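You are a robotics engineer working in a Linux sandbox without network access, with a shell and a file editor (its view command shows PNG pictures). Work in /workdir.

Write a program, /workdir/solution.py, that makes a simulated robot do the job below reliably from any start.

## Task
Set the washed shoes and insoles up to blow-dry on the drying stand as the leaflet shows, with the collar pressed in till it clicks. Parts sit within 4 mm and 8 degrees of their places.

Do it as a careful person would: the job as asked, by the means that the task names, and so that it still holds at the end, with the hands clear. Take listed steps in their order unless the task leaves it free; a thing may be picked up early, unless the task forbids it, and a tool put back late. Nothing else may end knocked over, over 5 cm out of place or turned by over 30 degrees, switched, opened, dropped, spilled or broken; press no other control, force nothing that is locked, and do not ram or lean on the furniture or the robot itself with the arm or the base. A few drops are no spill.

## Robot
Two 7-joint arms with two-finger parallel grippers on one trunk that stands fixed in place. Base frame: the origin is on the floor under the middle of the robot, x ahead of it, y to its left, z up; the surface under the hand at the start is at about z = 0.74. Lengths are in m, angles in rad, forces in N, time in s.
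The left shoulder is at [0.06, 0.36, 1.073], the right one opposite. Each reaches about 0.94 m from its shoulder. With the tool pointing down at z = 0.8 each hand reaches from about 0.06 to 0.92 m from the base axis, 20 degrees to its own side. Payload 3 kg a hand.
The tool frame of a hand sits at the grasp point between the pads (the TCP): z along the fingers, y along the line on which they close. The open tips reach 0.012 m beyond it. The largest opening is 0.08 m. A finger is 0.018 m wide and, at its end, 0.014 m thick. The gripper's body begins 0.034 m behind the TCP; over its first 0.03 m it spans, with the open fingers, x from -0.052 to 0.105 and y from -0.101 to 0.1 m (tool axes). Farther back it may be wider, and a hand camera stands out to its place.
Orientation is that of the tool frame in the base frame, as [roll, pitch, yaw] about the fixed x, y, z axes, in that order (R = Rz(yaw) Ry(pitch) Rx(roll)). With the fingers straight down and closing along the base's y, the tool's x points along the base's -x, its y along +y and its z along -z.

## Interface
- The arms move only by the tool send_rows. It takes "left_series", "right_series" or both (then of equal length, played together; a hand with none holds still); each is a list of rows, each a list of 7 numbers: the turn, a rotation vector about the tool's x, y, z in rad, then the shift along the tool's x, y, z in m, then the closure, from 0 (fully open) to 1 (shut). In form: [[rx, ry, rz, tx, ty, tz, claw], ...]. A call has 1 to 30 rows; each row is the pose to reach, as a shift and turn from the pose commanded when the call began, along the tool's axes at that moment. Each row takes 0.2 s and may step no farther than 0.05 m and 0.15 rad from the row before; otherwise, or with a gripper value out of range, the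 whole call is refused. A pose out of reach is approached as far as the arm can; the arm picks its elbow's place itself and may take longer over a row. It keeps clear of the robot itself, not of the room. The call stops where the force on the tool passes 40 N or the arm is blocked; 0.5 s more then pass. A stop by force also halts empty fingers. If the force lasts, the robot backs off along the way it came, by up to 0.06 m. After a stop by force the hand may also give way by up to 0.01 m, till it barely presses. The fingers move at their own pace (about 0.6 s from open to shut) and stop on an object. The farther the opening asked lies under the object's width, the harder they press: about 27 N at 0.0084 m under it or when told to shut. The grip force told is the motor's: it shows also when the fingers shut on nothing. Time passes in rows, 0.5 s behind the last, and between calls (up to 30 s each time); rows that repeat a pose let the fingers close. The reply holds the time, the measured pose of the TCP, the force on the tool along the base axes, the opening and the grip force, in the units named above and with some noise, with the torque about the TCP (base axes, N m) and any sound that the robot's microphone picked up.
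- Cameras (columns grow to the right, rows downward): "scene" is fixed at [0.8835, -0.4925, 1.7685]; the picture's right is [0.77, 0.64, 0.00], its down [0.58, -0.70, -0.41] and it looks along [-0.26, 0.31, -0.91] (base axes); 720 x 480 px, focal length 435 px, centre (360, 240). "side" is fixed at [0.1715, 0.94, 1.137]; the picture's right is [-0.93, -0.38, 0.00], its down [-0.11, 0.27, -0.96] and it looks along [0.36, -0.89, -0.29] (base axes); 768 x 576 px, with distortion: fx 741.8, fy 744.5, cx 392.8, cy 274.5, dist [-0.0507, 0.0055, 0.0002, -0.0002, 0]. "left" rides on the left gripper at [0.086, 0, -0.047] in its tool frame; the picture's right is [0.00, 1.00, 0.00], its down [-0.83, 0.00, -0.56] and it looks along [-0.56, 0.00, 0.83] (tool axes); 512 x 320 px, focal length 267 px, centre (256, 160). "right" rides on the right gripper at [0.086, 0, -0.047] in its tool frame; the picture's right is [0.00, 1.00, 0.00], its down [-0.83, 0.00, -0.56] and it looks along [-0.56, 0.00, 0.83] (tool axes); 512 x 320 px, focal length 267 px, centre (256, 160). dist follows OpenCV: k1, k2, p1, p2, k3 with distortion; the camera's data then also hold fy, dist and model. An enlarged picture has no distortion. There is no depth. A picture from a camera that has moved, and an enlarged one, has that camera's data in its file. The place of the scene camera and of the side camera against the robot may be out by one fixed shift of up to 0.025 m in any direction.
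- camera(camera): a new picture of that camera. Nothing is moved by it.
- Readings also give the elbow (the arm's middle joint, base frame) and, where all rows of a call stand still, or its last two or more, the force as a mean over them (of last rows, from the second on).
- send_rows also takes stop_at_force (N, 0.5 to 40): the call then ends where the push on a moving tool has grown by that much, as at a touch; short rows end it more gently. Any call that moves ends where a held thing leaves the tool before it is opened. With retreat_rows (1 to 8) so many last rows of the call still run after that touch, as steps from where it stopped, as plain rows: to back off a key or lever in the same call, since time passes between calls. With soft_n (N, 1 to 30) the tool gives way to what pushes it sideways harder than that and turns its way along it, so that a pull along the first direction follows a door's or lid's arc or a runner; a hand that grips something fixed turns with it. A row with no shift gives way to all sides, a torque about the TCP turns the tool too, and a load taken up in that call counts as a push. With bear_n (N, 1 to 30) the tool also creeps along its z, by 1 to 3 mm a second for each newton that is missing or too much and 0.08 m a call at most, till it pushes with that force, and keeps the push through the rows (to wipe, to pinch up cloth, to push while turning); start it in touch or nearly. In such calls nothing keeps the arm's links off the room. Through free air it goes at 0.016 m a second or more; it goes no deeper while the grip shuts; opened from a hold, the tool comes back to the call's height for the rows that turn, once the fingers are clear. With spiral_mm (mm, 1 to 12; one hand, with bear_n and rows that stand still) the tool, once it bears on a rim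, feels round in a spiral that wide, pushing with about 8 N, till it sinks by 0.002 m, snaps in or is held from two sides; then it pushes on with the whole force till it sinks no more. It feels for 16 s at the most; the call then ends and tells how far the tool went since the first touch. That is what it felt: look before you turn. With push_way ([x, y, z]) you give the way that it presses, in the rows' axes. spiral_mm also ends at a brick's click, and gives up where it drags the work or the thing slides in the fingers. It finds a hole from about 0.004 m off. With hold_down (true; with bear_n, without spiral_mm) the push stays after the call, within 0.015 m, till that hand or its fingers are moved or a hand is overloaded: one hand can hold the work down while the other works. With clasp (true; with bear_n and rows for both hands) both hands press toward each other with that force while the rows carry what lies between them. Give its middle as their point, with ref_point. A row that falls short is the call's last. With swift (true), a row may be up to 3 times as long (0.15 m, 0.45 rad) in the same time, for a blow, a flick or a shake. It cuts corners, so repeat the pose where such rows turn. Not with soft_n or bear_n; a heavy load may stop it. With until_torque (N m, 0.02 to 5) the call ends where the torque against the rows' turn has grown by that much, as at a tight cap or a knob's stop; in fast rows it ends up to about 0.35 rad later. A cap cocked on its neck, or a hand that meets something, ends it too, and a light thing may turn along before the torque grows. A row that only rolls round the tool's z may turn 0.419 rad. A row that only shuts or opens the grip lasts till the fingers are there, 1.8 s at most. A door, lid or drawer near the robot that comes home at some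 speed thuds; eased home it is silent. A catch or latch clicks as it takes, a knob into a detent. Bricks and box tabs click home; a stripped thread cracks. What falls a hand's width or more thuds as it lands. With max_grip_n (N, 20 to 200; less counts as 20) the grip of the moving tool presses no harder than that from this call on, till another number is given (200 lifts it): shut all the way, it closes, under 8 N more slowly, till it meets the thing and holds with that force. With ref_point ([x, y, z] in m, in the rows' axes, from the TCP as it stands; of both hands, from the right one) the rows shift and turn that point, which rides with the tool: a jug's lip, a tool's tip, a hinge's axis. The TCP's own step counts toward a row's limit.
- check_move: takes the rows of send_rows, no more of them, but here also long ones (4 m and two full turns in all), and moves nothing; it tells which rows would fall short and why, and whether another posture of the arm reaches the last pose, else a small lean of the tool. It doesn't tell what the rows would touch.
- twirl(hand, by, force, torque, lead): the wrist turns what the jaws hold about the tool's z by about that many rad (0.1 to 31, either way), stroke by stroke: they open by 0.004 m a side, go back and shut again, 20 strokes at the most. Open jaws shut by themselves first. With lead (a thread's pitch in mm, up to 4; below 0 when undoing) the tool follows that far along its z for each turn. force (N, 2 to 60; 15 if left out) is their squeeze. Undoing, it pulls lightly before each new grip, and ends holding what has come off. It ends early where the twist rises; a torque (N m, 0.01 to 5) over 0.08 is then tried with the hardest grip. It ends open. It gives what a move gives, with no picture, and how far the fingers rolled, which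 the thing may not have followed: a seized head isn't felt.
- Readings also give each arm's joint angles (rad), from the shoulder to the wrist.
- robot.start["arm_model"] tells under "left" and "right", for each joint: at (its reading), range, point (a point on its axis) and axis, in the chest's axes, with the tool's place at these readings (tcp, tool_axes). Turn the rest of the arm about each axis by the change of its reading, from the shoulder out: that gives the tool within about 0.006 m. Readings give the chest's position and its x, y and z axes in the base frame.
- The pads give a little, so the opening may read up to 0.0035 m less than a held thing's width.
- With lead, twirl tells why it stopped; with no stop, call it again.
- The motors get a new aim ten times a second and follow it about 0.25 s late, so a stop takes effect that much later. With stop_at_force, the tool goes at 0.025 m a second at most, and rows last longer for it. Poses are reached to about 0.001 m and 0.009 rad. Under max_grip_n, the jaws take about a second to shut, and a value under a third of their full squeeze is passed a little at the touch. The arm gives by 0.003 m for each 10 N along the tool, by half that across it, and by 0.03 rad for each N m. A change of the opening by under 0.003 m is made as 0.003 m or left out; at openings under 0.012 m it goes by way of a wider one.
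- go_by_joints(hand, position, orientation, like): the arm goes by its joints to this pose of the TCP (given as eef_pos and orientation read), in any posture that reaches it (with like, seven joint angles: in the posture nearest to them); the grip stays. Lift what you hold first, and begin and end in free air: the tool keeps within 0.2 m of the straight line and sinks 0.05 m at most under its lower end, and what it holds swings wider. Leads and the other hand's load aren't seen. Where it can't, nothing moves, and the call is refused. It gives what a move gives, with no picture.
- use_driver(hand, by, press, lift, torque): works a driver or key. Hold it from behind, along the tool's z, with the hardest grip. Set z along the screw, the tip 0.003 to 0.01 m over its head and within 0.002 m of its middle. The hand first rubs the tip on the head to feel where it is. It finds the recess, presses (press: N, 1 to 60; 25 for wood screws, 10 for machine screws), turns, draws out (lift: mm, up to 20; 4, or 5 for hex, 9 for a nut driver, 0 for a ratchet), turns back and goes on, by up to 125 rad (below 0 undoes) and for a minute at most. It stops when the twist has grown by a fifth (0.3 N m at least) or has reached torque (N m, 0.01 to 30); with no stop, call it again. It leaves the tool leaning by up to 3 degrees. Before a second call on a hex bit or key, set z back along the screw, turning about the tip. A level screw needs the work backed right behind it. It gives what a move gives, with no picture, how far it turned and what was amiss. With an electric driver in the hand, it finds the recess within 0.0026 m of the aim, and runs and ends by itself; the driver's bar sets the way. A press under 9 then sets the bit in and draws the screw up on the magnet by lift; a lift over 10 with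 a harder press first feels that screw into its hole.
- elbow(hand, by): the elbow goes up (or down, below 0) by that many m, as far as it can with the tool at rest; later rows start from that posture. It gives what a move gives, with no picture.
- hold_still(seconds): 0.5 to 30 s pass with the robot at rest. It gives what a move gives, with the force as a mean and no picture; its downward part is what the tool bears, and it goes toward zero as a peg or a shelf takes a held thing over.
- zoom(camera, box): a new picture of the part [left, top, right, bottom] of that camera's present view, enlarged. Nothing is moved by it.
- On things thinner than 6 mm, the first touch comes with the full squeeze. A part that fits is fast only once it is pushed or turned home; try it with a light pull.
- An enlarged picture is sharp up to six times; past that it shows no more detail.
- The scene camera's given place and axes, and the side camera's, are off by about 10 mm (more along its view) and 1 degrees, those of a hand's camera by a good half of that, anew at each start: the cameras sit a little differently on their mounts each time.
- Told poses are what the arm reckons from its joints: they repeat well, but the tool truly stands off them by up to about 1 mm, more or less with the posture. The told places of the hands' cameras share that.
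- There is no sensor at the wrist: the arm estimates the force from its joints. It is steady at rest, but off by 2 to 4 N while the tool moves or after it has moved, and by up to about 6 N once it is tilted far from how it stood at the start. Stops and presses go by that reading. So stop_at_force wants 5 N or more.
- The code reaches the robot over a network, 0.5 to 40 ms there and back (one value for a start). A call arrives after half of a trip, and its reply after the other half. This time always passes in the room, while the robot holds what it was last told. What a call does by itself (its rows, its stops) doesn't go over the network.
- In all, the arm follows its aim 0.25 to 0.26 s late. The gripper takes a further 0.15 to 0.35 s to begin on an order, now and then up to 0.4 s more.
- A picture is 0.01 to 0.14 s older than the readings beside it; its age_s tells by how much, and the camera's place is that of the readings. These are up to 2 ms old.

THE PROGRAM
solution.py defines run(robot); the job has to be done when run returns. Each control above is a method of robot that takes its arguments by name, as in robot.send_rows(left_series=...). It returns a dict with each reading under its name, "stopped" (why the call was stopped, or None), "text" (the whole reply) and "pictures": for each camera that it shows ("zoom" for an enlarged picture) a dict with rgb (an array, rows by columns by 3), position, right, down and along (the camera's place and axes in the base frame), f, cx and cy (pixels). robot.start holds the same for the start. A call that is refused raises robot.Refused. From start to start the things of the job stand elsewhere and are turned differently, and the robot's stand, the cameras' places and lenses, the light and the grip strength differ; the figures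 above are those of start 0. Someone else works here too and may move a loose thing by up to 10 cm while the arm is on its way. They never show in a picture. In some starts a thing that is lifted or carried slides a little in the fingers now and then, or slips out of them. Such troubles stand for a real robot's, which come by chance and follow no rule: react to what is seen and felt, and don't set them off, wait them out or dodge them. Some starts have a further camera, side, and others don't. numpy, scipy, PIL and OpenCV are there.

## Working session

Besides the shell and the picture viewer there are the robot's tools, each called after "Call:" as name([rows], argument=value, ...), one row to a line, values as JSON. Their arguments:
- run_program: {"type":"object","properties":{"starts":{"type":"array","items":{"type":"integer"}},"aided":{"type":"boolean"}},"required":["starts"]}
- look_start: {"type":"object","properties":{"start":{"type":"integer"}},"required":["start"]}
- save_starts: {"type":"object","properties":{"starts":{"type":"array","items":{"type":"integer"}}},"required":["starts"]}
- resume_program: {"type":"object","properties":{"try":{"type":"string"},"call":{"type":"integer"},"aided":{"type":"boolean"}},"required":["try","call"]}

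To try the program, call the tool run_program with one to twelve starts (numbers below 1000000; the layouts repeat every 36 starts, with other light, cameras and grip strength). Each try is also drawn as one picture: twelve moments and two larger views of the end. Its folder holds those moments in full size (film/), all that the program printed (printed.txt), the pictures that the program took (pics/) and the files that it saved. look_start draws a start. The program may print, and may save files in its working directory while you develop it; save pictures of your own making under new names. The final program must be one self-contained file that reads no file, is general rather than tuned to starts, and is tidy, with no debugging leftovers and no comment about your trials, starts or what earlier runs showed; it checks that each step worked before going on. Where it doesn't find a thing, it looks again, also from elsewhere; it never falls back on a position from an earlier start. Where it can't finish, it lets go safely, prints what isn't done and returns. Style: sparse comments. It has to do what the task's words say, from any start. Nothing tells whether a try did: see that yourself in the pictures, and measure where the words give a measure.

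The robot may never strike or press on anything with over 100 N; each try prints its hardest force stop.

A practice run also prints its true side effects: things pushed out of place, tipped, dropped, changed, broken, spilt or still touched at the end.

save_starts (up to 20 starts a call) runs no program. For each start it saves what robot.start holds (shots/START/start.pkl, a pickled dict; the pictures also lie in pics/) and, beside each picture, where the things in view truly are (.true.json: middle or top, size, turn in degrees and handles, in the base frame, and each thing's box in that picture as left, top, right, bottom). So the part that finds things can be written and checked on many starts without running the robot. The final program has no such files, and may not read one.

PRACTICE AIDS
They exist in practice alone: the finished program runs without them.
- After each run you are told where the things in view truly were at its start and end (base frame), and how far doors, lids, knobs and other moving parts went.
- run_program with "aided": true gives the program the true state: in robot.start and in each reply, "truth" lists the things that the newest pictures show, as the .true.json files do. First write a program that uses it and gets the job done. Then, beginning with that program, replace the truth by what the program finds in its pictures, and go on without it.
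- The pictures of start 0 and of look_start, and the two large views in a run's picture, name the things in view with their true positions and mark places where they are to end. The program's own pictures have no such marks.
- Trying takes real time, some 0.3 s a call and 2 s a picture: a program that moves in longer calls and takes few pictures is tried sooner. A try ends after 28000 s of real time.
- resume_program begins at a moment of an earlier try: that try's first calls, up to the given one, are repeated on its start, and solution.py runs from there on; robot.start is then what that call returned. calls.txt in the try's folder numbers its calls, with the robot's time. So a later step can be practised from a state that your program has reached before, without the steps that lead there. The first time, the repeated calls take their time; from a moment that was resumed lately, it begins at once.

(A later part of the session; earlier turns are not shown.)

View /workdir/tmp/h1.png

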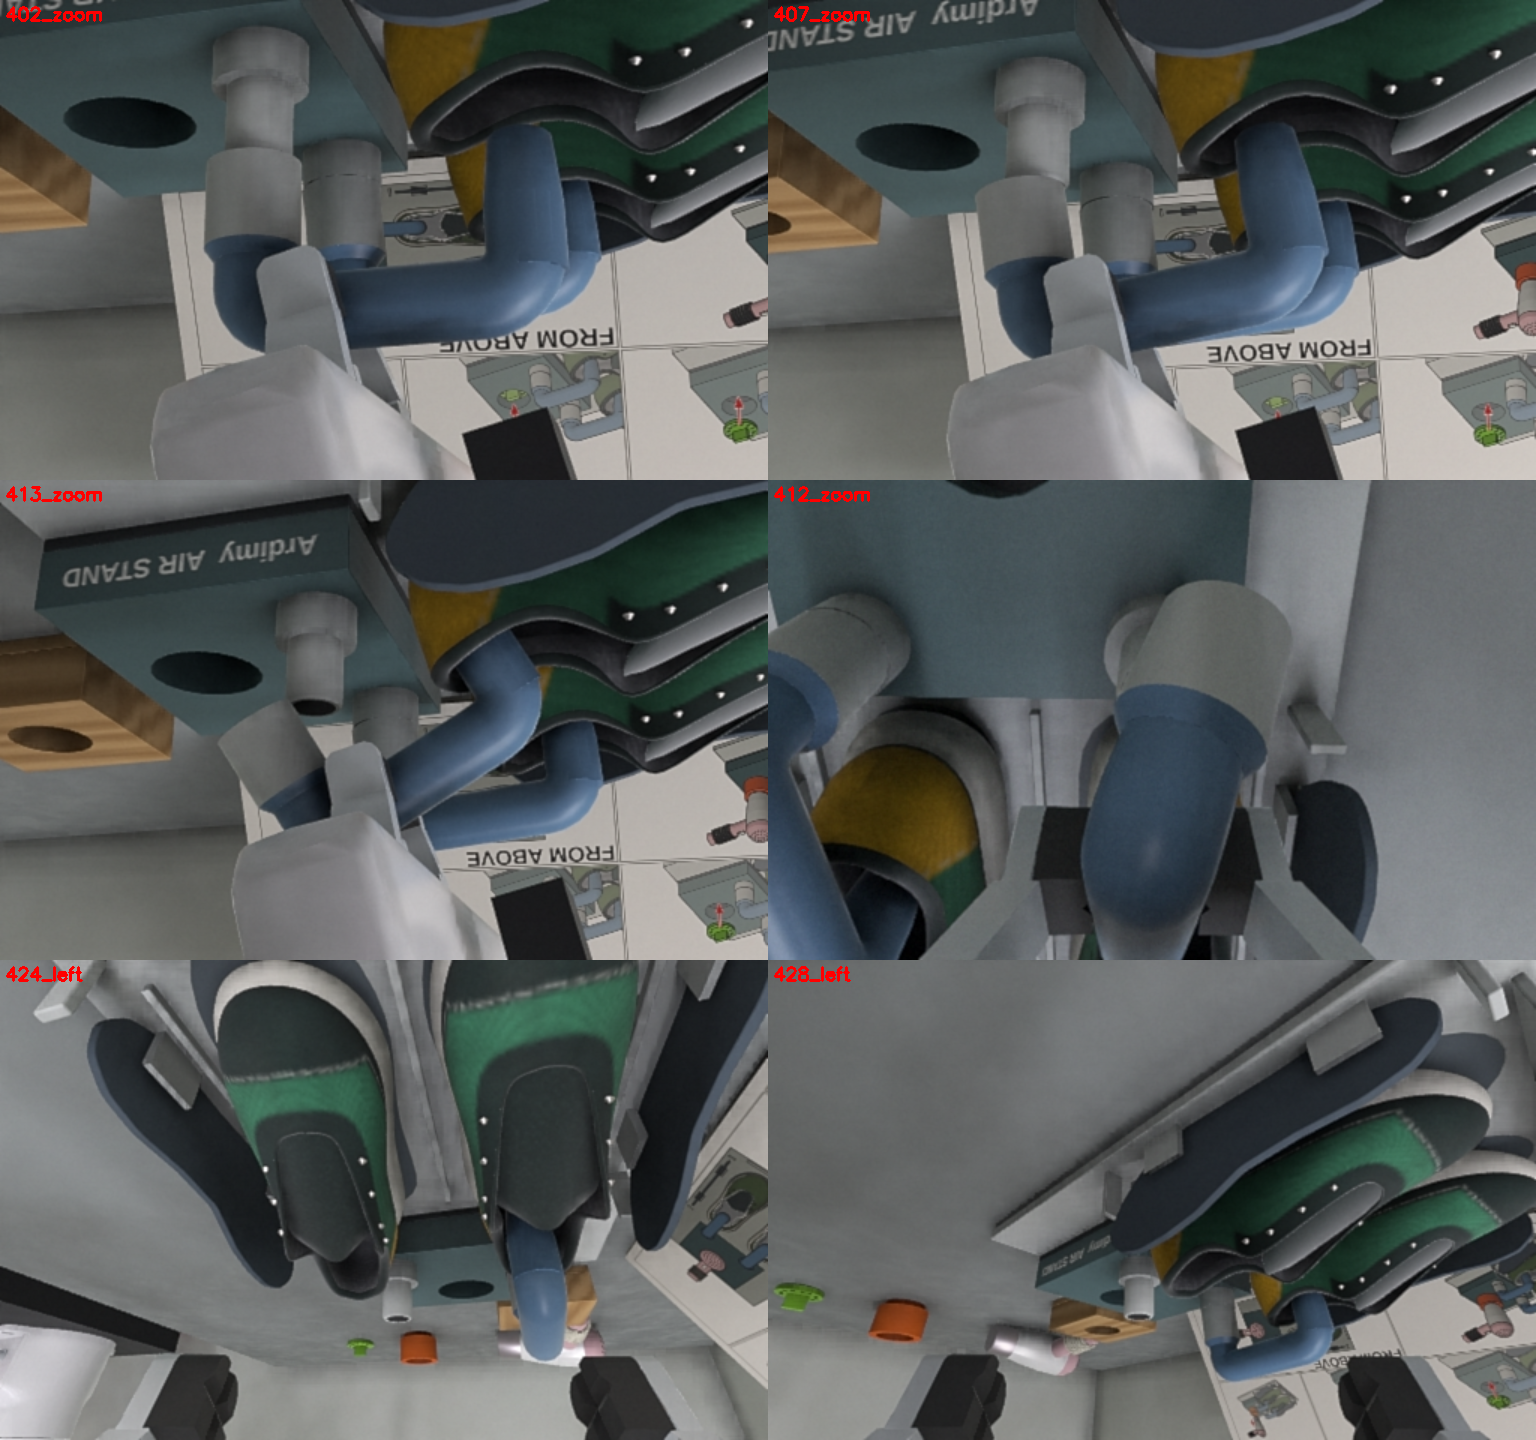

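```bash
cd /workdir && cat tools/state.py; cat src/f_plan.py
```

```text
from tools.off import *
def job_at(run, i=-1):
    D=pickle.load(open(f'/workdir/runs/{run}/views.pkl','rb')); d=D[i]
    job=Job.__new__(Job); job.things=[Thing(BYNAME[n],T.copy()) for n,T,h in d['things']]
    job.table=Table()
    arms,V=load(run,lambda d:d['i']<4,None)
    locate_fingers(arms['left'],V); arms['left'].white=white_of(V); job.table.measure(V)
    job.arms=arms; job.tries=dict.fromkeys(SEATS,0); job.sounds=["snap"]; job.done=set(); job.setbacks=[]
    for a in arms.values(): a.T=PARK[a.side]; a.opening=a.gap=80
    return job


# ---------------------------------------------------------------- planning

SIDES = ('left', 'right')
STANDOFF = 85
PARK = {'left': shift(420, 500, 380) @ turn(z=-90) @ DOWN, 'right': shift(480, -400, 380) @ turn(z=-90) @ DOWN}


def other_side(side):
    return SIDES[side == 'left']


def bulk(side, T):
    """Middles of balls of 62 mm radius that fill the arm from the hand to the elbow."""
    _, wrist, elbow, _ = posture(side, T)
    return np.vstack([apply(T, [(0, 0, -155), (0, 0, -207)]), np.linspace(wrist, elbow, 6)])


class Table:
    """The table fills a corner of the room: walls stand at its back and on its right.

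    Until its edges are measured the walls count as near.
    """
    DEPTH, WIDTH = 830, 1280

    def __init__(self):
        self.front, self.back, self.right, self.left = 200, 1000, -510, 780

    def measure(self, views):
        front, left = table_edges(views)
        if front is not None:
            self.front, self.back = front, front + self.DEPTH
        if left is not None:
            self.right, self.left = left - self.WIDTH, left

    def holds(self, points, margin=25):
        x, y = points[..., 0], points[..., 1]
        return (abs(2 * x - self.front - self.back) < self.back - self.front - 2 * margin) & (
            abs(2 * y - self.right - self.left) < self.left - self.right - 2 * margin)


class Room:
    """What the hand, the wrist and a carried thing have to keep clear of."""

    def __init__(self, things, table, floor, setbacks, hands=None):
        """All below the height floor counts as taken.

        setbacks lists the tool poses that have led to trouble, each with its hand.
        hands gives the pose and opening of each hand as an obstacle to the other; by default they are parked.
        """
        self.table, self.floor, self.setbacks = table, floor, setbacks
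        self.parts = [(t.middle, t.mesh.radius, apply(t.T, t.mesh.cloud)) for t in things]
        self.tree = cKDTree(np.vstack([[(0, 0, -1e3)], *[part[2] for part in self.parts]]), balanced_tree=False)
        self.hands = hands or {side: (PARK[side], WIDE) for side in SIDES}
        self.balls = {side: bulk(side, T) for side, (T, _) in self.hands.items()}

    def to_other_arm(self, side, T, opening, balls):
        others, (there, width) = self.balls[other_side(side)], self.hands[other_side(side)]
        gap = min(cdist(balls, others).min() - 160, cdist(apply(T, hand_corners(opening)), others).min() - 62,
                  cdist(apply(there, hand_corners(width)), balls).min() - 62)
        if length(T[:3, 3] - there[:3, 3]) < 330:
            gap = min(gap, hand_gap(apply(inv(T) @ there, hand_mesh(round(width)).cloud[::3]), opening))
        return gap

    def to_walls(self, points):
        table = self.table
        return min(table.back - points[:, 0].max(), points[:, 1].min() - table.right, points[:, 2].min() - self.floor)

    def distances(self, points, limit):
        return np.minimum(self.tree.query(points, distance_upper_bound=limit)[0], limit)

    def to_things(self, points, limit=30):
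        return self.distances(points, limit).min()

    def gap(self, side, T, opening, load=None):
        """The least clearance, up to 30 mm, with the tool at T; load holds points in the tool frame."""
        balls = bulk(side, T)
        gap = min(self.to_walls(apply(T, hand_corners(opening))), self.to_walls(balls[2:]) - 62,
                  self.to_things(balls[2:], 92) - 62, balls[-1, 1] - self.table.right - 125,
                  self.to_other_arm(side, T, opening, balls))
        back, middle = inv(T), apply(T, (0, 0, -130))
        for centre, radius, points in self.parts:
            if gap > -5 and length(centre - middle) < radius + 215:
                gap = min(gap, hand_gap(apply(back, points), opening))
        if load is not None:
            points = apply(T, load)
            gap = min(gap, self.to_walls(points), self.to_things(points))
        return gap

    def route(self, arm, goal):
        """The lowest clear way of the hand to the goal."""
        side, start, opening, load = arm.side, arm.T, max(arm.opening, arm.gap), arm.load
        leave, arrive = (min(15, self.gap(side, T, opening, load)) - 2 for T in (start, goal))

        def raised(T, height, inward):
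            back = unit((SHOULDER[side] - T[:3, 3]) * (1, 1, 0))
            return shift(*(inward * back + max(height - T[2, 3], 0) * UP)) @ T

        def shortfall(legs, bound):
            worst = 0
            for poses, need in legs:
                if not np.isfinite(strain(side, np.array(poses))).all():
                    worst = max(worst, 3)
                if (posture(side, np.array(poses))[3] > 718).any():
                    worst = max(worst, 12)
                for T in poses:
                    if worst >= bound:
                        return worst
                    worst = max(worst, need - self.gap(side, T, opening, load))
            return worst

        def by(out, a, b):
            return [(between(start, out, 15, 6) + between(out, a, 22, 6), leave), (sweep(side, a, b), 22),
                    (between(b, goal, 22, 6), arrive)]

        def ways():
            if max(np.divide(apart(start, goal), (60, 20))) < 1:
                yield [(between(start, goal, 15, 6), min(leave, arrive))]
            exits = [start] if arm.held or leave > 12 else [start @ shift(z=-60), start]
            low = min(start[2, 3], goal[2, 3])
            for rise, inward in sorted(itertools.product((0, 25, 50, 80, 120, 170, 240), (0, 50, 120, -70)),
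                                       key=lambda pair: np.abs(pair).sum()):
                for out in exits:
                    yield by(out, raised(out, low + rise, inward), raised(goal, low + rise, inward))
            for _ in range(80):
                if least > 8:
                    height = RANDOM.uniform(low, 460)
                    a, b = (shift(*RANDOM.normal(size=2) * spread) @ raised(T, height, 0)
                            for T, spread in ((exits[0], 90), (goal, 40)))
                    yield by(exits[0], a, b)

        best, least = None, 18
        for legs in ways():
            missing = shortfall(legs, least)
            if missing < least:
                best, least = [T for poses, _ in legs for T in poses], missing
            if least <= 0:
                break
        if best is None:
            raise Mishap(f'no clear way for the {side} hand')
        return best

    def doubt(self, side, T):
        """The cost of the tool poses' likeness to those that have led to trouble."""
        squares = [(T - bad)[..., :3, :] ** 2 for hand, bad in self.setbacks if hand == side]
        return sum(7 * np.exp(-(square / (0.3, 0.3, 0.3, 3600)).sum((-2, -1))) for square in squares)

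    def toll(self, side, T, opening, closed):
        """The cost of the tight spots when the hand comes to T along its fingers and lifts from there."""
        ways = [(T @ shift(z=-back), opening) for back in (0, 20, 50, STANDOFF)]
        ways += [(shift(z=rise) @ T, closed) for rise in (25, 55)]
        strains, gap = strain(side, np.array([way[0] for way in ways])), 30
        for where, width in ways:
            gap = min(gap, self.gap(side, where, width))
            if gap < 0.6 or np.isinf(strains).any():
                return np.inf
        if gap < 12 and self.gap(side, T, closed) < 0.6:
            return np.inf
        return excess(11, gap, 3) + strains.max() - strains[0] + self.doubt(side, T)

    def viewpoint(self, side, target, distance, heading=None, slopes=(32, 44, 56), rate=None):
        """An easy and clear tool pose from which the hand's camera looks at the target, and its cost.

        rate, if given, tells what a tool pose adds to the cost.
        """
        tries = list(itertools.product(range(0, 360, 15), slopes, (1, 1.2, 1.5)))
        poses = np.array([turn(y=slope - 55.8, z=yaw) @ DOWN for yaw, slope, _ in tries])
        for T, (_, _, far) in zip(poses, tries):
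            T[:3, 3] = target - apply(T @ CAMERA, (0, 0, far * distance))
        yaws, slopes, fars = np.transpose(tries)
        costs = strain(side, poses) + self.doubt(side, poses) + 8 * (fars - 1) + (slopes - slopes.min()) / 24
        costs += excess(0.1, posture(side, poses)[0][:, 5], 0.2)
        if heading is not None:
            costs += (wrap(np.radians(yaws - heading)) / 0.3) ** 2
        for k in np.flatnonzero(np.isfinite(costs)) if rate else ():
            costs[k] += rate(poses[k])
        for k in np.argsort(costs):
            if np.isfinite(costs[k]) and self.gap(side, poses[k], WIDE) > 25:
                return costs[k], poses[k]
        return np.inf, None


class Stop:
    """A place where a thing can be taken up or put down, as the poses that it may have there and their costs.

    actual is the pose of a thing that stands there now, if the fingers may press it into one of the others.
    After rate, costs holds a lower bound for each pose, hand and grasp; check makes the best of them exact.
    """

    def __init__(self, kind, poses, costs=0, seat=None, base=None, actual=None):
        self.kind, self.seat, self.base, self.actual = kind, seat, base, actual
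        self.poses = (np.array(poses)[:, None] @ kind.twins).reshape(-1, 4, 4)
        self.extra = np.repeat(np.zeros(len(poses)) + costs, len(kind.twins))

    def rate(self, holds):
        tools = self.poses[:, None] @ np.array([g.T for g in holds])
        fine = (tools[..., 2, :3] @ hand_corners(60).T).min(-1) + tools[..., 2, 3] > 1
        fine &= [not (g.spare and self.seat) for g in holds]
        self.holds, self.checked = holds, {}
        self.costs = np.full((len(self.poses), 2, len(holds)), np.inf)
        for k, side in enumerate(SIDES):
            self.costs[:, k][fine] = strain(side, tools[fine])
        self.costs += self.extra[:, None, None]

    def check(self, room, side, g, taking):
        """Adds the clearance to the cost of the best pose for this hand and grasp; False if that was done before."""
        k = self.costs[:, side, g].argmin()
        if (k, side, g) in self.checked:
            return False
        grasp = self.holds[g]
        T, best = self.poses[k] @ grasp.T, (np.inf, None)
        openings = [(grasp.opening, 0), (grasp.width + 7, 1 + taking)]
        if self.actual is not None:
            openings += [(grasp.width + 11, 1), (grasp.width + 28, 1)]
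        for opening, price in openings:
            if price < best[0] and (self.kind.admits(inv(self.actual) @ T, opening - 1.5) if self.actual is not None
                                    else not price or self.kind.admits(grasp.T, opening)):
                best = min(best, (room.toll(SIDES[side], T, opening, grasp.width) + price, opening), key=first)
        self.costs[k, side, g] += best[0]
        self.checked[k, side, g] = best[1]
        return True

    def choice(self, side, g):
        """The thing's pose and the opening of the fingers."""
        k = self.costs[:, side, g].argmin()
        return self.poses[k], self.checked[k, side, g]


class InHand(Stop):
    """Where a chain begins if a hand has the thing already, in the last of the holds."""

    def __init__(self, arm):
        self.side = SIDES.index(arm.side)

    def rate(self, holds):
        self.costs = np.full((1, 2, len(holds)), np.inf)
        self.costs[0, self.side, -1] = 0

    def check(self, *_):
        return False


class Handover(Stop):
    """Where a chain begins if one hand takes the thing from the source and passes it to the other."""
    TURNS = np.array([turn(z=yaw) @ turn(y=tilt) @ turn(z=spin) @ DOWN for yaw in range(0, 360, 20)
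                      for tilt in (20, 40, 60, 80, 95) for spin in range(0, 360, 30)])
    SPOTS = sorted(itertools.product((500,), (0, -120, 120), (200, 300)), key=lambda s: abs(s[1]) + 3 * s[2])

    def __init__(self, kind, source):
        self.kind, self.source = kind, source

    def rate(self, holds):
        self.source.rate(holds)
        self.holds, self.checked = holds, {}
        tools = np.array([g.T for g in holds])
        self.takers = [k for k, g in enumerate(holds) if not g.spare]
        facing = np.einsum('gi,tli->gtl', tools[:, :3, 2], (self.kind.twins[:, None] @ tools[self.takers])[..., :3, 2])
        self.pairs = np.where(facing < 0.3, 22 + 3 * facing, np.inf) + np.array([g.cost for g in holds])[:, None, None]
        self.pairs = np.stack([self.pairs, self.pairs])
        self.costs = np.full((len(self.kind.twins), 2, len(holds)), np.inf)
        for side in (0, 1):
            self.costs[:, side, self.takers] = self.totals(side).min(0)

    def totals(self, side):
        """The costs by the giver's grasp, the twin and the taker's grasp."""
        return self.source.costs[:, 1 - side].min(0)[:, None, None] + self.pairs[side]

    def best(self, side, g):
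        totals = self.totals(side)[..., self.takers.index(g)]
        return np.unravel_index(totals.argmin(), totals.shape)

    def check(self, room, side, g, _):
        pick, twin = self.best(side, g)
        if not self.source.check(room, 1 - side, pick, True):
            if (side, pick, twin, g) in self.checked:
                return False
            cost, self.checked[side, pick, twin, g] = self.meeting(room, side, self.holds[pick], twin, self.holds[g])
            self.pairs[side, pick, twin, self.takers.index(g)] += cost
        self.costs[:, side, self.takers] = self.totals(side).min(0)
        return True

    def meeting(self, room, side, pick, twin, grasp):
        """The cost of passing the thing between these grasps, and the giver's pose for it."""
        giver, taker = SIDES[1 - side], SIDES[side]
        relative, gap = inv(pick.T) @ self.kind.twins[twin] @ grasp.T, 30
        for own, other in ((0, 0), (0, 25), (25, 0), (0, 55), (55, 0)):
            T = shift(z=other) @ inv(relative) @ shift(z=-own)
            for giving, taking in ((pick.opening, grasp.opening), (pick.width, grasp.width)):
                gap = min(gap, hand_gap(apply(T, hand_mesh(round(giving)).cloud[::3]), taking))
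            if gap < 6:
                return np.inf, None
        for spot in self.SPOTS:
            poses = shift(*spot) @ self.TURNS
            ways = [(giver, poses), (giver, poses @ shift(z=-STANDOFF)),
                    (taker, poses @ relative), (taker, poses @ relative @ shift(z=-STANDOFF))]
            costs = sum(strain(arm, T) + excess(T[:, 2, 2], -0.5, 0.4) + room.doubt(arm, T) for arm, T in ways) / 2
            for k in np.argsort(costs)[:25]:
                if np.isfinite(costs[k]) and all(room.gap(arm, T[k], WIDE) > 25 for arm, T in ways) and cdist(
                        bulk(giver, poses[k])[1:], bulk(taker, poses[k] @ relative)[1:]).min() > 230:
                    return costs[k] + excess(16, gap, 3), poses[k]
        return np.inf, None

    def choice(self, side, g):
        """The giver's grasp and pose, and the twin that the taker goes by."""
        pick, twin = self.best(side, g)
        return pick, self.checked[side, pick, twin, g], self.kind.twins[twin]


def cheapest(room, holds, stops, bound):
    """The best chain of up to three carries from the first stop to the second, as its cost and its carries.

    A carry is (from, to, side, grasp). Clearances are worked out only for chains that look best.
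    """
    stops = [copy.copy(stop) for stop in stops]
    for stop in stops:
        stop.rate(holds)
    prices = np.tile([12 + g.cost for g in holds], 2)
    least = np.array([stop.costs.min(0).ravel() for stop in stops])
    legs = np.array([(least + row + prices).min(1) for row in least])
    np.fill_diagonal(legs, 0)
    while True:
        onward = legs.copy()
        onward[1:, 0] = np.inf
        totals = onward[0][:, None] + onward + onward[:, 1]
        a, b = np.unravel_index(totals.argmin(), totals.shape)
        if not totals[a, b] < bound:
            return np.inf, []
        chain = list(dict.fromkeys([0, a, b, 1]))
        carries = [(m, n, *divmod((least[m] + least[n] + prices).argmin(), len(holds)))
                   for m, n in zip(chain, chain[1:])]
        for m, side, g in sorted((m, side, g) for *ends, side, g in carries for m in ends):
            if stops[m].check(room, side, g, m == 0):
                least[m] = stops[m].costs.min(0).ravel()
                legs[m] = legs[:, m] = (least + least[m] + prices).min(1)
                legs[m, m] = 0
                break
        else:
            return totals[a, b], [(stops[m], stops[n], side, g) for m, n, side, g in carries]
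```

```bash
cd /workdir && cat src/z_dev.py; sed -n 1,60p src/d_things.py; grep -n "def shoe_mesh" -A28 src/a_geometry.py; grep -n "def spout_mesh" -A22 src/a_geometry.py;  grep -n "def stand_mesh" -A22 src/a_geometry.py; grep -n "def joiner_mesh" -A8 src/a_geometry.py
```

```text
# ---------------------------------------------------------------- development only
import pickle, time, traceback, warnings; warnings.filterwarnings('ignore')
np.set_printoptions(suppress=True, precision=2, linewidth=200)
NAMES = {'drying stand': STAND, 'leaflet': LEAFLET, 'wooden insole holder': RACK, 'wooden dryer holder': HOLDER,
         'washed green shoe': SHOE, 'washed insole': INSOLE, 'pipe joiner': JOINER, 'air spout': SPOUT,
         'scent cartridge': CARTRIDGE, 'dryer collar': COLLAR, 'travel hair dryer': DRYER}
FUMBLE = []
DEV = dict(n=0, t=0, truth={}, views=[])
LOG = open('log.txt', 'w') if __name__ != 'solution' else None
def log(*a): print('[%d %.0fs]' % (DEV['n'], DEV['t']), *a, file=LOG, flush=True)
def six(T):
    return np.r_[T[:3, 3], Rotation.from_matrix(T[:3, :3]).as_euler('xyz', degrees=True)].round(1)
def truth_of(thing):
    c = [(np.array(t['centre']) * 1000 - TABLE, t) for t in DEV.get('now') or [] if NAMES.get(t['name']) is thing.kind]
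    if not c: return ''
    p, t = min(c, key=lambda c: length(c[0] - thing.middle))
    return 'truth-est %s tilt %s/%.0f' % (((p - thing.middle) @ thing.T[:3, :3]).round(1), t['tilt'], np.degrees(np.arccos(min(1, thing.T[2, 2]))))
class Spy:
    def __init__(s, robot):
        s.robot, s.start, s.Refused = robot, robot.start, robot.Refused
        s.note(robot.start)
    def note(s, r):
        DEV['t'] = r.get('time', DEV['t'])
        if r.get('truth') and r.get('pictures'):
            job = DEV.get('job')
            for t in r['truth']:
                c = np.array(t['centre']) * 1000 - TABLE
                mine = [length(th.middle - c) for th in job.all(NAMES.get(t['name']))] if job else []
                key = (t['name'], tuple(c.round(-1)))
                if mine and min(mine) > 8 and key not in DEV['truth']:
                    DEV['truth'][key] = 1; log('TRUTH off', t['name'], round(min(mine), 1), c, t['yaw'], t['tilt'])
            DEV['now'] = r['truth']; DEV.setdefault('alltruth', []).extend(r['truth'])
    def __getattr__(s, name):
        def call(**kw):
            DEV['n'] += 1
            try: r = getattr(s.robot, name)(**kw)
            except s.Refused as e: log('REFUSED', name, str(e)[:200]); raise
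            s.note(r)
            opts = {k: v for k, v in kw.items() if 'series' not in k}
            if name == 'send_rows':
                side = 'left' if 'left_series' in kw else 'right'
                snd = [l for l in r['text'].split('\n') if 'sound' in l.lower() or 'heard' in l.lower()]
                if 'spiral_mm' in kw: log('  SPIRAL', [l for l in r['text'].split('\n') if not l.startswith(('left', 'right', 'time', 'chest', 'truth'))][:4])
                if r['stopped'] or 'bear_n' in kw or snd:
                    log('  rows', {k: v for k, v in opts.items() if k != 'push_way'}, 'F', np.array(r[side + '_contact_force']), 'gap', r[side + '_finger_gap'], 'STOP', (r['stopped'] or '').replace('the force on the tool changed by as much as was asked; the commanded pose now lies on the row', 'FORCE#').split('#')[0][:250], snd)
                if not r['stopped'] and 'short' in r['text']: log('  SHORT', [l[:300] for l in r['text'].split('\n') if 'short' in l])
                if False:
                    DEV['shown'] = 1; log({k: v for k, v in r.items() if k not in ('truth', 'pictures', 'arm_model') and 'left' not in k and 'right' not in k and k != 'text'}); log(r['text'][:300])
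            if name == 'elbow': log('  elbow', kw['hand'], r['stopped'], DEV.get('q' + kw['hand']), '->', np.array(r[kw['hand'] + '_joint angles']), r['text'][:100].split('\n')[0])
            if name == 'go_by_joints':
                log('  unwind', kw['hand'], r['stopped'], DEV.get('q' + kw['hand']), '->', np.array(r[kw['hand'] + '_joint angles']), 'off %.1f' % length(1e3 * (np.array(r[kw['hand'] + '_eef_pos']) - kw['position'])))
            for sd in SIDES:
                if sd + '_joint angles' in r:
                    DEV['q' + sd] = q = np.array(r[sd + '_joint angles']); DEV['drift'] = max(DEV.get('drift', 0), abs(q[2]))
            return r
        return call
_fit = fit
def fit(thing, views, others, reaches, spread, frame=None):
    before = thing.T.copy()
    q = _fit(thing, views, others, reaches, spread, frame)
    if reaches is not NARROWING: return q
    quiet = frame is not None and (spread[0] == 9 or any(a.held is thing and a.seen is not None for a in DEV['job'].arms.values()))
    if quiet and q < DEV.get(('q', DEV['n']), 0): return q
    DEV['q', DEV['n']] = q
    if frame is None:
        key = ('f', DEV['n'], id(thing))
        if q < DEV.get(key, -1) + 0.05: return q
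        DEV[key] = q
    if frame is None: log(' fit', thing.kind.name, len(views), 'q %.2f' % q, six(thing.T), 'moved %.1f %.1f' % apart(before, thing.T))
    elif not quiet: log(' grip', thing.kind.name, 'q %.2f' % q, 'delta', six(inv(frame) @ thing.T @ inv(before) @ frame))
    if len(views) == 1:
        v = views[0]; im = cv2.convertScaleAbs(v.rgb[..., ::-1], alpha=1.2)
        for u in v.project(v.outline(thing, others)[0])[0]: cv2.circle(im, tuple(int(x) for x in (u - 0.5) * 16), 8, (0, 0, 255), -1, cv2.LINE_AA, 4)
        cv2.imwrite('fit_%03d_%s.jpg' % (DEV['n'], thing.kind.name[:6].strip()), im)
    return q
_cal = calibrate
def calibrate(arms, things, views, reaches):
    t0 = time.process_time(); before = [t.T.copy() for t in things]
    _cal(arms, things, views, reaches)
    log('mounts', {a.side: np.r_[a.mount[:3, 3], np.degrees(untwist(a.mount)[3:])] for a in arms}, 'cpu %.1f' % (time.process_time() - t0))
    for t, b in zip(things, before):
      if max(apart(b, t.T)) > 2.5: log('   ', t.kind.name, six(t.T), 'moved %.1f %.1f' % apart(b, t.T))
_pic = Arm.picture
def picture(s, *a):
    v = _pic(s, *a); job = DEV['job']
    DEV['views'].append(dict(n=DEV['n'], side=s.side, T=s.T, gap=s.gap, mount=s.mount, white=s.white, f=v.f, cx=v.centre[0], cy=v.centre[1],
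                             png=cv2.imencode('.png', v.rgb)[1].tobytes(), truth=DEV.get('now'),
                             things=[(t.kind.name, t.T.copy(), t is s.held) for t in job.things]))
    return v
Arm.picture = picture
_init = Job.__init__
def init(s, robot):
    _init(s, robot); DEV['job'] = s
Job.__init__ = init
_open = Arm.open
def open_(s, o):
    _open(s, o); log('  open', s.side, round(o, 1), '-> gap', round(s.gap, 1), 'F', s.force, 'q', s.joints)
Arm.open = open_
_take = Job.take
def take(s, arm, thing, where, grasp, opening):
    log('TAKE', arm.side, thing.kind.name, 'grasp', six(grasp.T @ DOWN), 'opening', opening, 'tool', six(where @ grasp.T @ DOWN))
    if thing.kind.name + '~' in FUMBLE and not any(s.sitter(seat, NEAR) is thing for seat in SEATS):
        for a in np.random.default_rng(int(1e3 * abs(thing.T[0, 3]))).permutation([45, -45]).tolist() + [35, -35]:
            g = Grasp(grasp.T @ turn(y=a), grasp.width, 9, 0)
            if thing.kind.admits(g.T, opening) and s.room(thing).toll(arm.side, where @ g.T, opening, grasp.width) < 20:
                done = _take(s, arm, thing, where, g, opening)
                if done:
                    FUMBLE.remove(thing.kind.name + '~'); log('TWISTED', a)
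                    s.lift(arm); arm.line(shift(z=40) @ arm.T)
                    arm.grasp = grasp; arm.grip = arm.seen = grasp.T @ turn(y=-np.sign(a) * (57 - abs(a))); thing.T = arm.T @ inv(arm.grip)
                return done
    return _take(s, arm, thing, where, grasp, opening)
Job.take = take
_put = Job.put
def put(s, arm, stop, where, opening):
    log('PUT', six(where), 'tool', six(where @ arm.grip @ DOWN), 'F', arm.force)
    th = arm.held
    if th.kind.name in FUMBLE and stop.seat in SEATS:
        FUMBLE.remove(th.kind.name); rng = np.random.default_rng(int(1e3 * abs(th.T[0, 3])))
        s.lift(arm); room = s.room(th)
        for k in range(300):
            spot = np.r_[th.middle[:2] + rng.uniform() * (s.stand.middle - th.middle)[:2] + rng.normal(size=2) * (30 + k / 2), 0]
            R = twist(np.r_[0, 0, 0, unit(np.r_[rng.normal(size=2), 0]) * np.radians(rng.uniform(35, 70))]) @ pose(th.T[:3, :3], 0)
            R[:3, 3] = spot - R[:3, :3] @ th.mesh.centre; R[2, 3] += 45 - th.mesh.lowest(R)
            if s.table.holds(spot, 110) and spot[0] < 830 and room.to_things([spot + 15 * UP], 200) > th.mesh.radius + 10 and room.toll(arm.side, R @ arm.grip, 80, 80) < 3 and strain(arm.side, R @ arm.grip) < 3: break
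        s.go(arm, R @ arm.grip); arm.held = None; arm.open(80); arm.line(arm.T @ shift(z=-60))
        raise Slip('FUMBLED ' + th.kind.name, th)
    if th.kind.name + '+' in FUMBLE and stop.seat in SEATS:
        FUMBLE.remove(th.kind.name + '+'); a = np.random.default_rng(int(1e3 * abs(th.T[0, 3]))).uniform(0, 6.28)
        where = shift(2.8 * np.cos(a), 2.8 * np.sin(a)) @ where; log('SKEW', (inv(stop.base.T) @ where)[:2, 3] - stop.seat.local[:2, 3])
    _put(s, arm, stop, where, opening)
Job.put = put
_release = Placing.release
def release(s, opening):
    _release(s, opening)
    if s.seat:
        H = s.frame @ s.seat.local @ s.seat.sag
        log('placed', six(inv(H) @ s.thing.T), np.round(s.thing.kind.misfit(s.thing.T, H), 1), truth_of(s.thing))
Placing.release = release
_plan = Job.plan
def plan(s, thing, goal, *a):
    if 'nudge' in FUMBLE and thing.kind is SPOUT and goal.seat and s.sitter(goal.seat, ROUGHLY): return np.inf, []
    return _plan(s, thing, goal, *a)
Job.plan = plan
_finish = Job.finish
def finish(s):
    _finish(s)
    for seat in SEATS if s.all(STAND) else ():
        t = s.sitter(seat, (30, 40)); log('END', seat.kind.name, t and np.round(seat.kind.misfit(t.T, s.stand.T @ seat.local @ seat.sag), 1))
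Job.finish = finish
_run = run
def run(robot):
    t0 = time.time()
    try: _run(Spy(robot))
    except Exception: log(traceback.format_exc()); print(traceback.format_exc()[-120:])
    if 'truth' in robot.start:
        T = {}
        for t in robot.camera(camera='scene')['truth'] + DEV.get('now', []): T.setdefault((t['name'], tuple(t['centre'])), t)
        T = list(T.values()); st = [t for t in T if NAMES[t['name']] is STAND]; out = []
        if st:
            c0 = np.array(st[0]['centre']) * 1000 - TABLE - (0, 0, 21); yaw = st[0]['yaw']
            for mine in DEV['job'].all(STAND):
                c0 = c0 + np.clip(mine.T[:3, 3] - c0, -0.3, 0.3); yaw += np.clip((heading_of(mine.T) - yaw + 180) % 360 - 180, -0.5, 0.5)
            B = shift(*c0) @ turn(z=yaw)
            for seat in SEATS:
                H = B @ seat.local; want = apply(H, seat.kind.mesh.centre)
                c = [(length(np.array(t['centre']) * 1000 - TABLE - want), k) for k, t in enumerate(T) if NAMES[t['name']] is seat.kind]
                if c:
                    d, k = min(c); t = T[k]; n = 180 if seat.kind is CARTRIDGE else 360
                    dy = 0 if seat.kind.round else (t['yaw'] - st[0]['yaw'] + n / 2) % n - n / 2
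                    out.append('%s %.1f/%d/%d' % (seat.kind.name[:3], d, dy, t['tilt']))
                    log('TRUE', seat.kind.name, ((np.array(t['centre']) * 1000 - TABLE - want) @ B[:3, :3]).round(1), dy, t['tilt'])
                else: out.append(seat.kind.name[:3] + ' ?')
        print(' '.join(out)); log('TRUE', ' '.join(out))
    pickle.dump(DEV['views'], open('views.pkl', 'wb'))
    print('real %.0f robot %.0f calls %d q3 %.2f' % (time.time() - t0, DEV['t'], DEV['n'], DEV['drift']))


# ---------------------------------------------------------------- the things and how to hold them

class Grasp:
    """A spare grasp serves to pick up what has fallen over, but not to seat it; a close one crowds the camera."""

    def __init__(self, T, width, play, cost, spare=False):
        self.T, self.width, self.cost, self.spare = T, width, cost, spare
        self.opening, self.close = min(width + 2 * play, WIDE), False


def grasps(point, width, play, pitches=(0,), rolls=(0,), yaws=(0,), frame=np.eye(4), cost=0, per=(15, 15)):
    """Grasps from above in the frame, closing along its y, with the camera on either side."""
    return [Grasp(shift(*point) @ frame @ turn(z=yaw) @ turn(x=roll) @ turn(y=pitch) @ DOWN @ turn(z=flip), width, play,
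                  cost + (pitch / per[0]) ** 2 + (roll / per[1]) ** 2)
            for yaw, roll, pitch, flip in itertools.product(yaws, rolls, pitches, (0, 180))]


def around(point, width, frame=np.eye(4), backs=(0,), pitches=range(0, 360, 15), yaws=(0,), cost=3):
    """Spare grasps from all round the closing line, with the pads drawn back by these amounts."""
    return [Grasp(g.T @ shift(z=-back), width, 9, cost + back / 3, True)
            for g in grasps(point, width, 9, pitches, yaws=yaws, frame=frame) for back in backs]


class Kind:
    """cue is the colour that gives a thing away, and needs the least score of a sighting."""

    def __init__(self, name, count, mesh, cue, needs, candidates=(), spins=1, rests=(np.eye(4),), trust=1):
        self.name, self.count, self.mesh, self.cue, self.rests, self.trust = name, count, mesh, cue, rests, trust
        self.needs, self.marks, self.alike, self.reversals = needs, mesh.marks(cue), [np.eye(4)], []
        self.round, self.candidates = spins > 4, candidates
        self.twins = np.array([turn(z=360 * k / spins) for k in range(spins)])
        for grasp in candidates:
            grasp.close = length(mesh.cloud - apply(grasp.T, CAMERA[:3, 3])).min() < 38
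            grasp.cost += 1.5 * grasp.close

    @functools.cache
    def holds(self, spare=False):
        """The grasps that leave room for the thing itself, with or without the spare ones."""
        return [g for g in self.candidates if g.spare <= spare and self.admits(g.T, g.opening)]

    def admits(self, T, opening):
        return all(hand_gap(apply(inv(T @ shift(z=-back)), self.mesh.cloud), opening) > 1.2 for back in (0, 8, 20))

    def misfit(self, A, B):
        """Distance of the middles (mm) and angle (degrees) between two poses.

        Turns that don't show are left out, and an insole's lean in its slot counts for little.
        """
        angle = min(apart(A, B @ twin)[1] for twin in self.twins)
        if self.round:
            angle = np.degrees(np.arccos(min(dot(A[:3, 2], B[:3, 2]), 1)))
        offset = apply(inv(B) @ A, self.mesh.centre) - self.mesh.centre
        return length(offset * (1, 0.4 if self is INSOLE else 1, 1)), angle

    def differ(self, A, B):
        distance, angle = self.misfit(A, B)
        return distance > 6 or angle > 12

230:def shoe_mesh():
231-    rings = [mirrored(np.transpose(ring)) for ring in (
232-        ((89.9, 83, 64.1, 34.9, 5.1, -34.9, -63.3, -82.1, -89.1),
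233-         (0, 18.1, 27.8, 28.1, 28.6, 31, 27.1, 14.2, 0), (0, 0, 0, 0, 0, 0, 0.5, 4, 6.5)),
234-        ((93.6, 85.7, 65.2, 35.1, 4.6, -35.8, -64, -83.9, -92.7),
235-         (0, 20.4, 29.6, 30, 29.9, 34, 28.7, 13.7, 0), (7.9, 7.6, 6.6, 8.4, 8.5, 9.6, 11.1, 16, 19.2)),
236-        ((87.9, 81.1, 63.9, 35.5, 2.2, -34, -64.6, -84.1, -90.2),
237-         (0, 16.4, 24.4, 25, 25.9, 31.4, 27.5, 15.2, 0), (22.6, 22.8, 23.4, 22, 19.7, 17.7, 18, 21.6, 24.3)),
238-        ((88.5, 82.2, 64.3, 38.7, 11.5, -30.1, -58.7, -80, -83.4),
239-         (0, 16.8, 23.9, 25.1, 25.8, 28.8, 27.2, 13.2, 0), (38.6, 35.5, 36.1, 35, 37.1, 30.9, 26.2, 30.1, 26.7)),
240-        ((82.2, 76.1, 62.9, 39.4, 16.3, -4.8, -32, -45.8, -49.8),
241-         (0, 12.7, 19.9, 22.1, 23.3, 21.5, 17.7, 9.8, 0), (61.7, 63.3, 54.3, 49.9, 60.1, 51.9, 38.3, 36, 35)),
242-        ((79.9, 73.6, 62.3, 33.8, 16.8, -3.3, -29.9, -38.1, -41.9),
243-         (0, 11.5, 18.9, 18.7, 22.5, 19.6, 14.7, 8.4, 0), (66.3, 66, 58.2, 56.3, 67.1, 59, 45.4, 41.6, 41.8)))]
244-    mesh = Mesh(([np.zeros((32, 3)), *rings, np.tile((10, 0, 48), (32, 1))], 'wwwgggg'), crease=-2)
245-    ring, x = np.arange(len(mesh.colours)) // 32, mesh.middles[:, 0]
246-    mesh.colours[(ring >= 3) & (x > 62)] = 'y'
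247-    mesh.colours[(ring >= 3) & (x < -68) | (ring >= 5)] = 'k'
248-    return mesh
249-
250-
251-def insole_mesh():
252-    outline = [(-79.9, 9.2), (-69.1, 1.3), (-55, 0), (30, 0), (44.8, 3.6), (59.4, 10.9), (70.9, 22), (78.5, 33.7),
253-               (82.7, 43), (78.2, 54.1), (68.1, 60.5), (56, 62.5), (39.9, 60.7), (22, 55.9), (-1.7, 44.1),
254-               (-28, 41.1), (-52, 41.2), (-68, 38), (-80.5, 28.3), (-83, 18)]
255-    return Mesh(moved(prism(outline, (-1.95, 1.95), 'n'), turn(x=90)))
256-
257-
258-def joiner_mesh():
263:def spout_mesh():
264-    arc = np.linspace(0, np.pi / 2, 6)
265-    way = [(37.5, 26, 0, 11), *[(28.1 + 9.4 * np.cos(a), 36.6 + 9.4 * np.sin(a), a, 11) for a in arc],
266-           *[(-31.2 - 9.4 * np.sin(a), 36.6 + 9.4 * np.cos(a), a + np.pi / 2, 11) for a in arc],
267-           (-40.6, 19, np.pi, 11), (-40.6, 0, np.pi, 8.4), (-40.6, 0, np.pi, 0)]
268-    tube = [apply(shift(x, 0, z) @ turn(y=-np.degrees(a)), lathe([(r, 0)], '', sides=20)[0][0]) for x, z, a, r in way]
269-    return Mesh(lathe([(0, 0), (14, 0), (14, 26), (0, 26)], 'wwb', 37.5), (tube, 'b'))
270-
271-
272-def cartridge_mesh():
273-    holes = [lathe([(2.35, 6.05), (0, 6.05)], 'k', 16.6 * np.cos(a), 16.6 * np.sin(a), 8)
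274-             for a in np.arange(12) * np.pi / 6]
275-    return Mesh(lathe([(0, 0), (22.1, 0), (22.1, 6), (0, 6)], 'l'), block(0, 0, 9.8, 2.9, (6, 22.5), 'l'), *holes)
276-
277-
278-def collar_mesh():
279-    return Mesh(lathe([(16, 0), (22.4, 0), (22.4, 8), (28, 8), (28, 40), (20.3, 40), (20.3, 12), (16, 12), (16, 0)],
280-                      'o'))
281-
282-
283-def dryer_mesh():
284-    barrel = lathe([(0, 0), (20, 0), (20, 30), (20.6, 30.5), (25.6, 62), (27.8, 90), (28.2, 111.8), (26, 126),
285-                    (19.4, 135.5), (10, 138.1), (0, 139.3)], 'mmmwwwpppp')
212:def stand_mesh():
213-    a = np.arange(9) * np.pi / 8
214-    widths = (0, 19.1, 28, 28.8, 30.7, 36.3, 32.2, 18.6, 0)
215-    sole = mirrored(np.c_[0 * a, widths, 0 * a], 48)
216-    sole[:, 0] = 93.75 * np.cos(np.arange(48) * np.pi / 24)
217-    corners = np.array([(168, -70, 0), (168, 70, 0), (48, 70, 0), (48, -70, 0), (168, -70, 0)])
218-    box = np.roll(np.vstack([np.linspace(a, b, 6, endpoint=False) for a, b in zip(corners, corners[1:])]), -3, 0)
219-    well = lathe([(23, 42), (23, 18.1), (0, 18.1)], '', 132)[0]
220-    parts = [block(0, 0, 170, 115, (0, 12), 'w'), ([box + z * UP for z in (12, 18, 42)] + well, 'kttkk'),
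221-             block(-164, 0, 1.5, 80.5, (12, 33), 'w')]
222-    parts += [block(-55.4, y, 84.9, 1.7, (12, 17), 'w') for y in (-88, 0, 88)]
223-    for side in (-1, 1):
224-        parts.append(lathe([(10.25, 42.05), (0, 42.05)], 'k', 68, side * 44))
225-        parts.append(([k * sole + (-62.25, side * 44.3, 12.3) for k in (1, 0)], 'f'))
226-        parts += slot(side * 102.4, 12, (-15.3, -110.6), (30.9, -151.8), 'w')
227-    return Mesh(*parts)
228-
229-
230-def shoe_mesh():
231-    rings = [mirrored(np.transpose(ring)) for ring in (
232-        ((89.9, 83, 64.1, 34.9, 5.1, -34.9, -63.3, -82.1, -89.1),
233-         (0, 18.1, 27.8, 28.1, 28.6, 31, 27.1, 14.2, 0), (0, 0, 0, 0, 0, 0, 0.5, 4, 6.5)),
234-        ((93.6, 85.7, 65.2, 35.1, 4.6, -35.8, -64, -83.9, -92.7),
258:def joiner_mesh():
259-    return Mesh(lathe([(0, 0), (9, 0), (10, 1), (10, 24), (14.5, 24), (14.5, 38), (10, 38), (10, 61), (9.2, 62),
260-                       (7.7, 62), (0, 62)], 'wwwwwwwwwk'))
261-
262-
263-def spout_mesh():
264-    arc = np.linspace(0, np.pi / 2, 6)
265-    way = [(37.5, 26, 0, 11), *[(28.1 + 9.4 * np.cos(a), 36.6 + 9.4 * np.sin(a), a, 11) for a in arc],
266-           *[(-31.2 - 9.4 * np.sin(a), 36.6 + 9.4 * np.cos(a), a + np.pi / 2, 11) for a in arc],
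```

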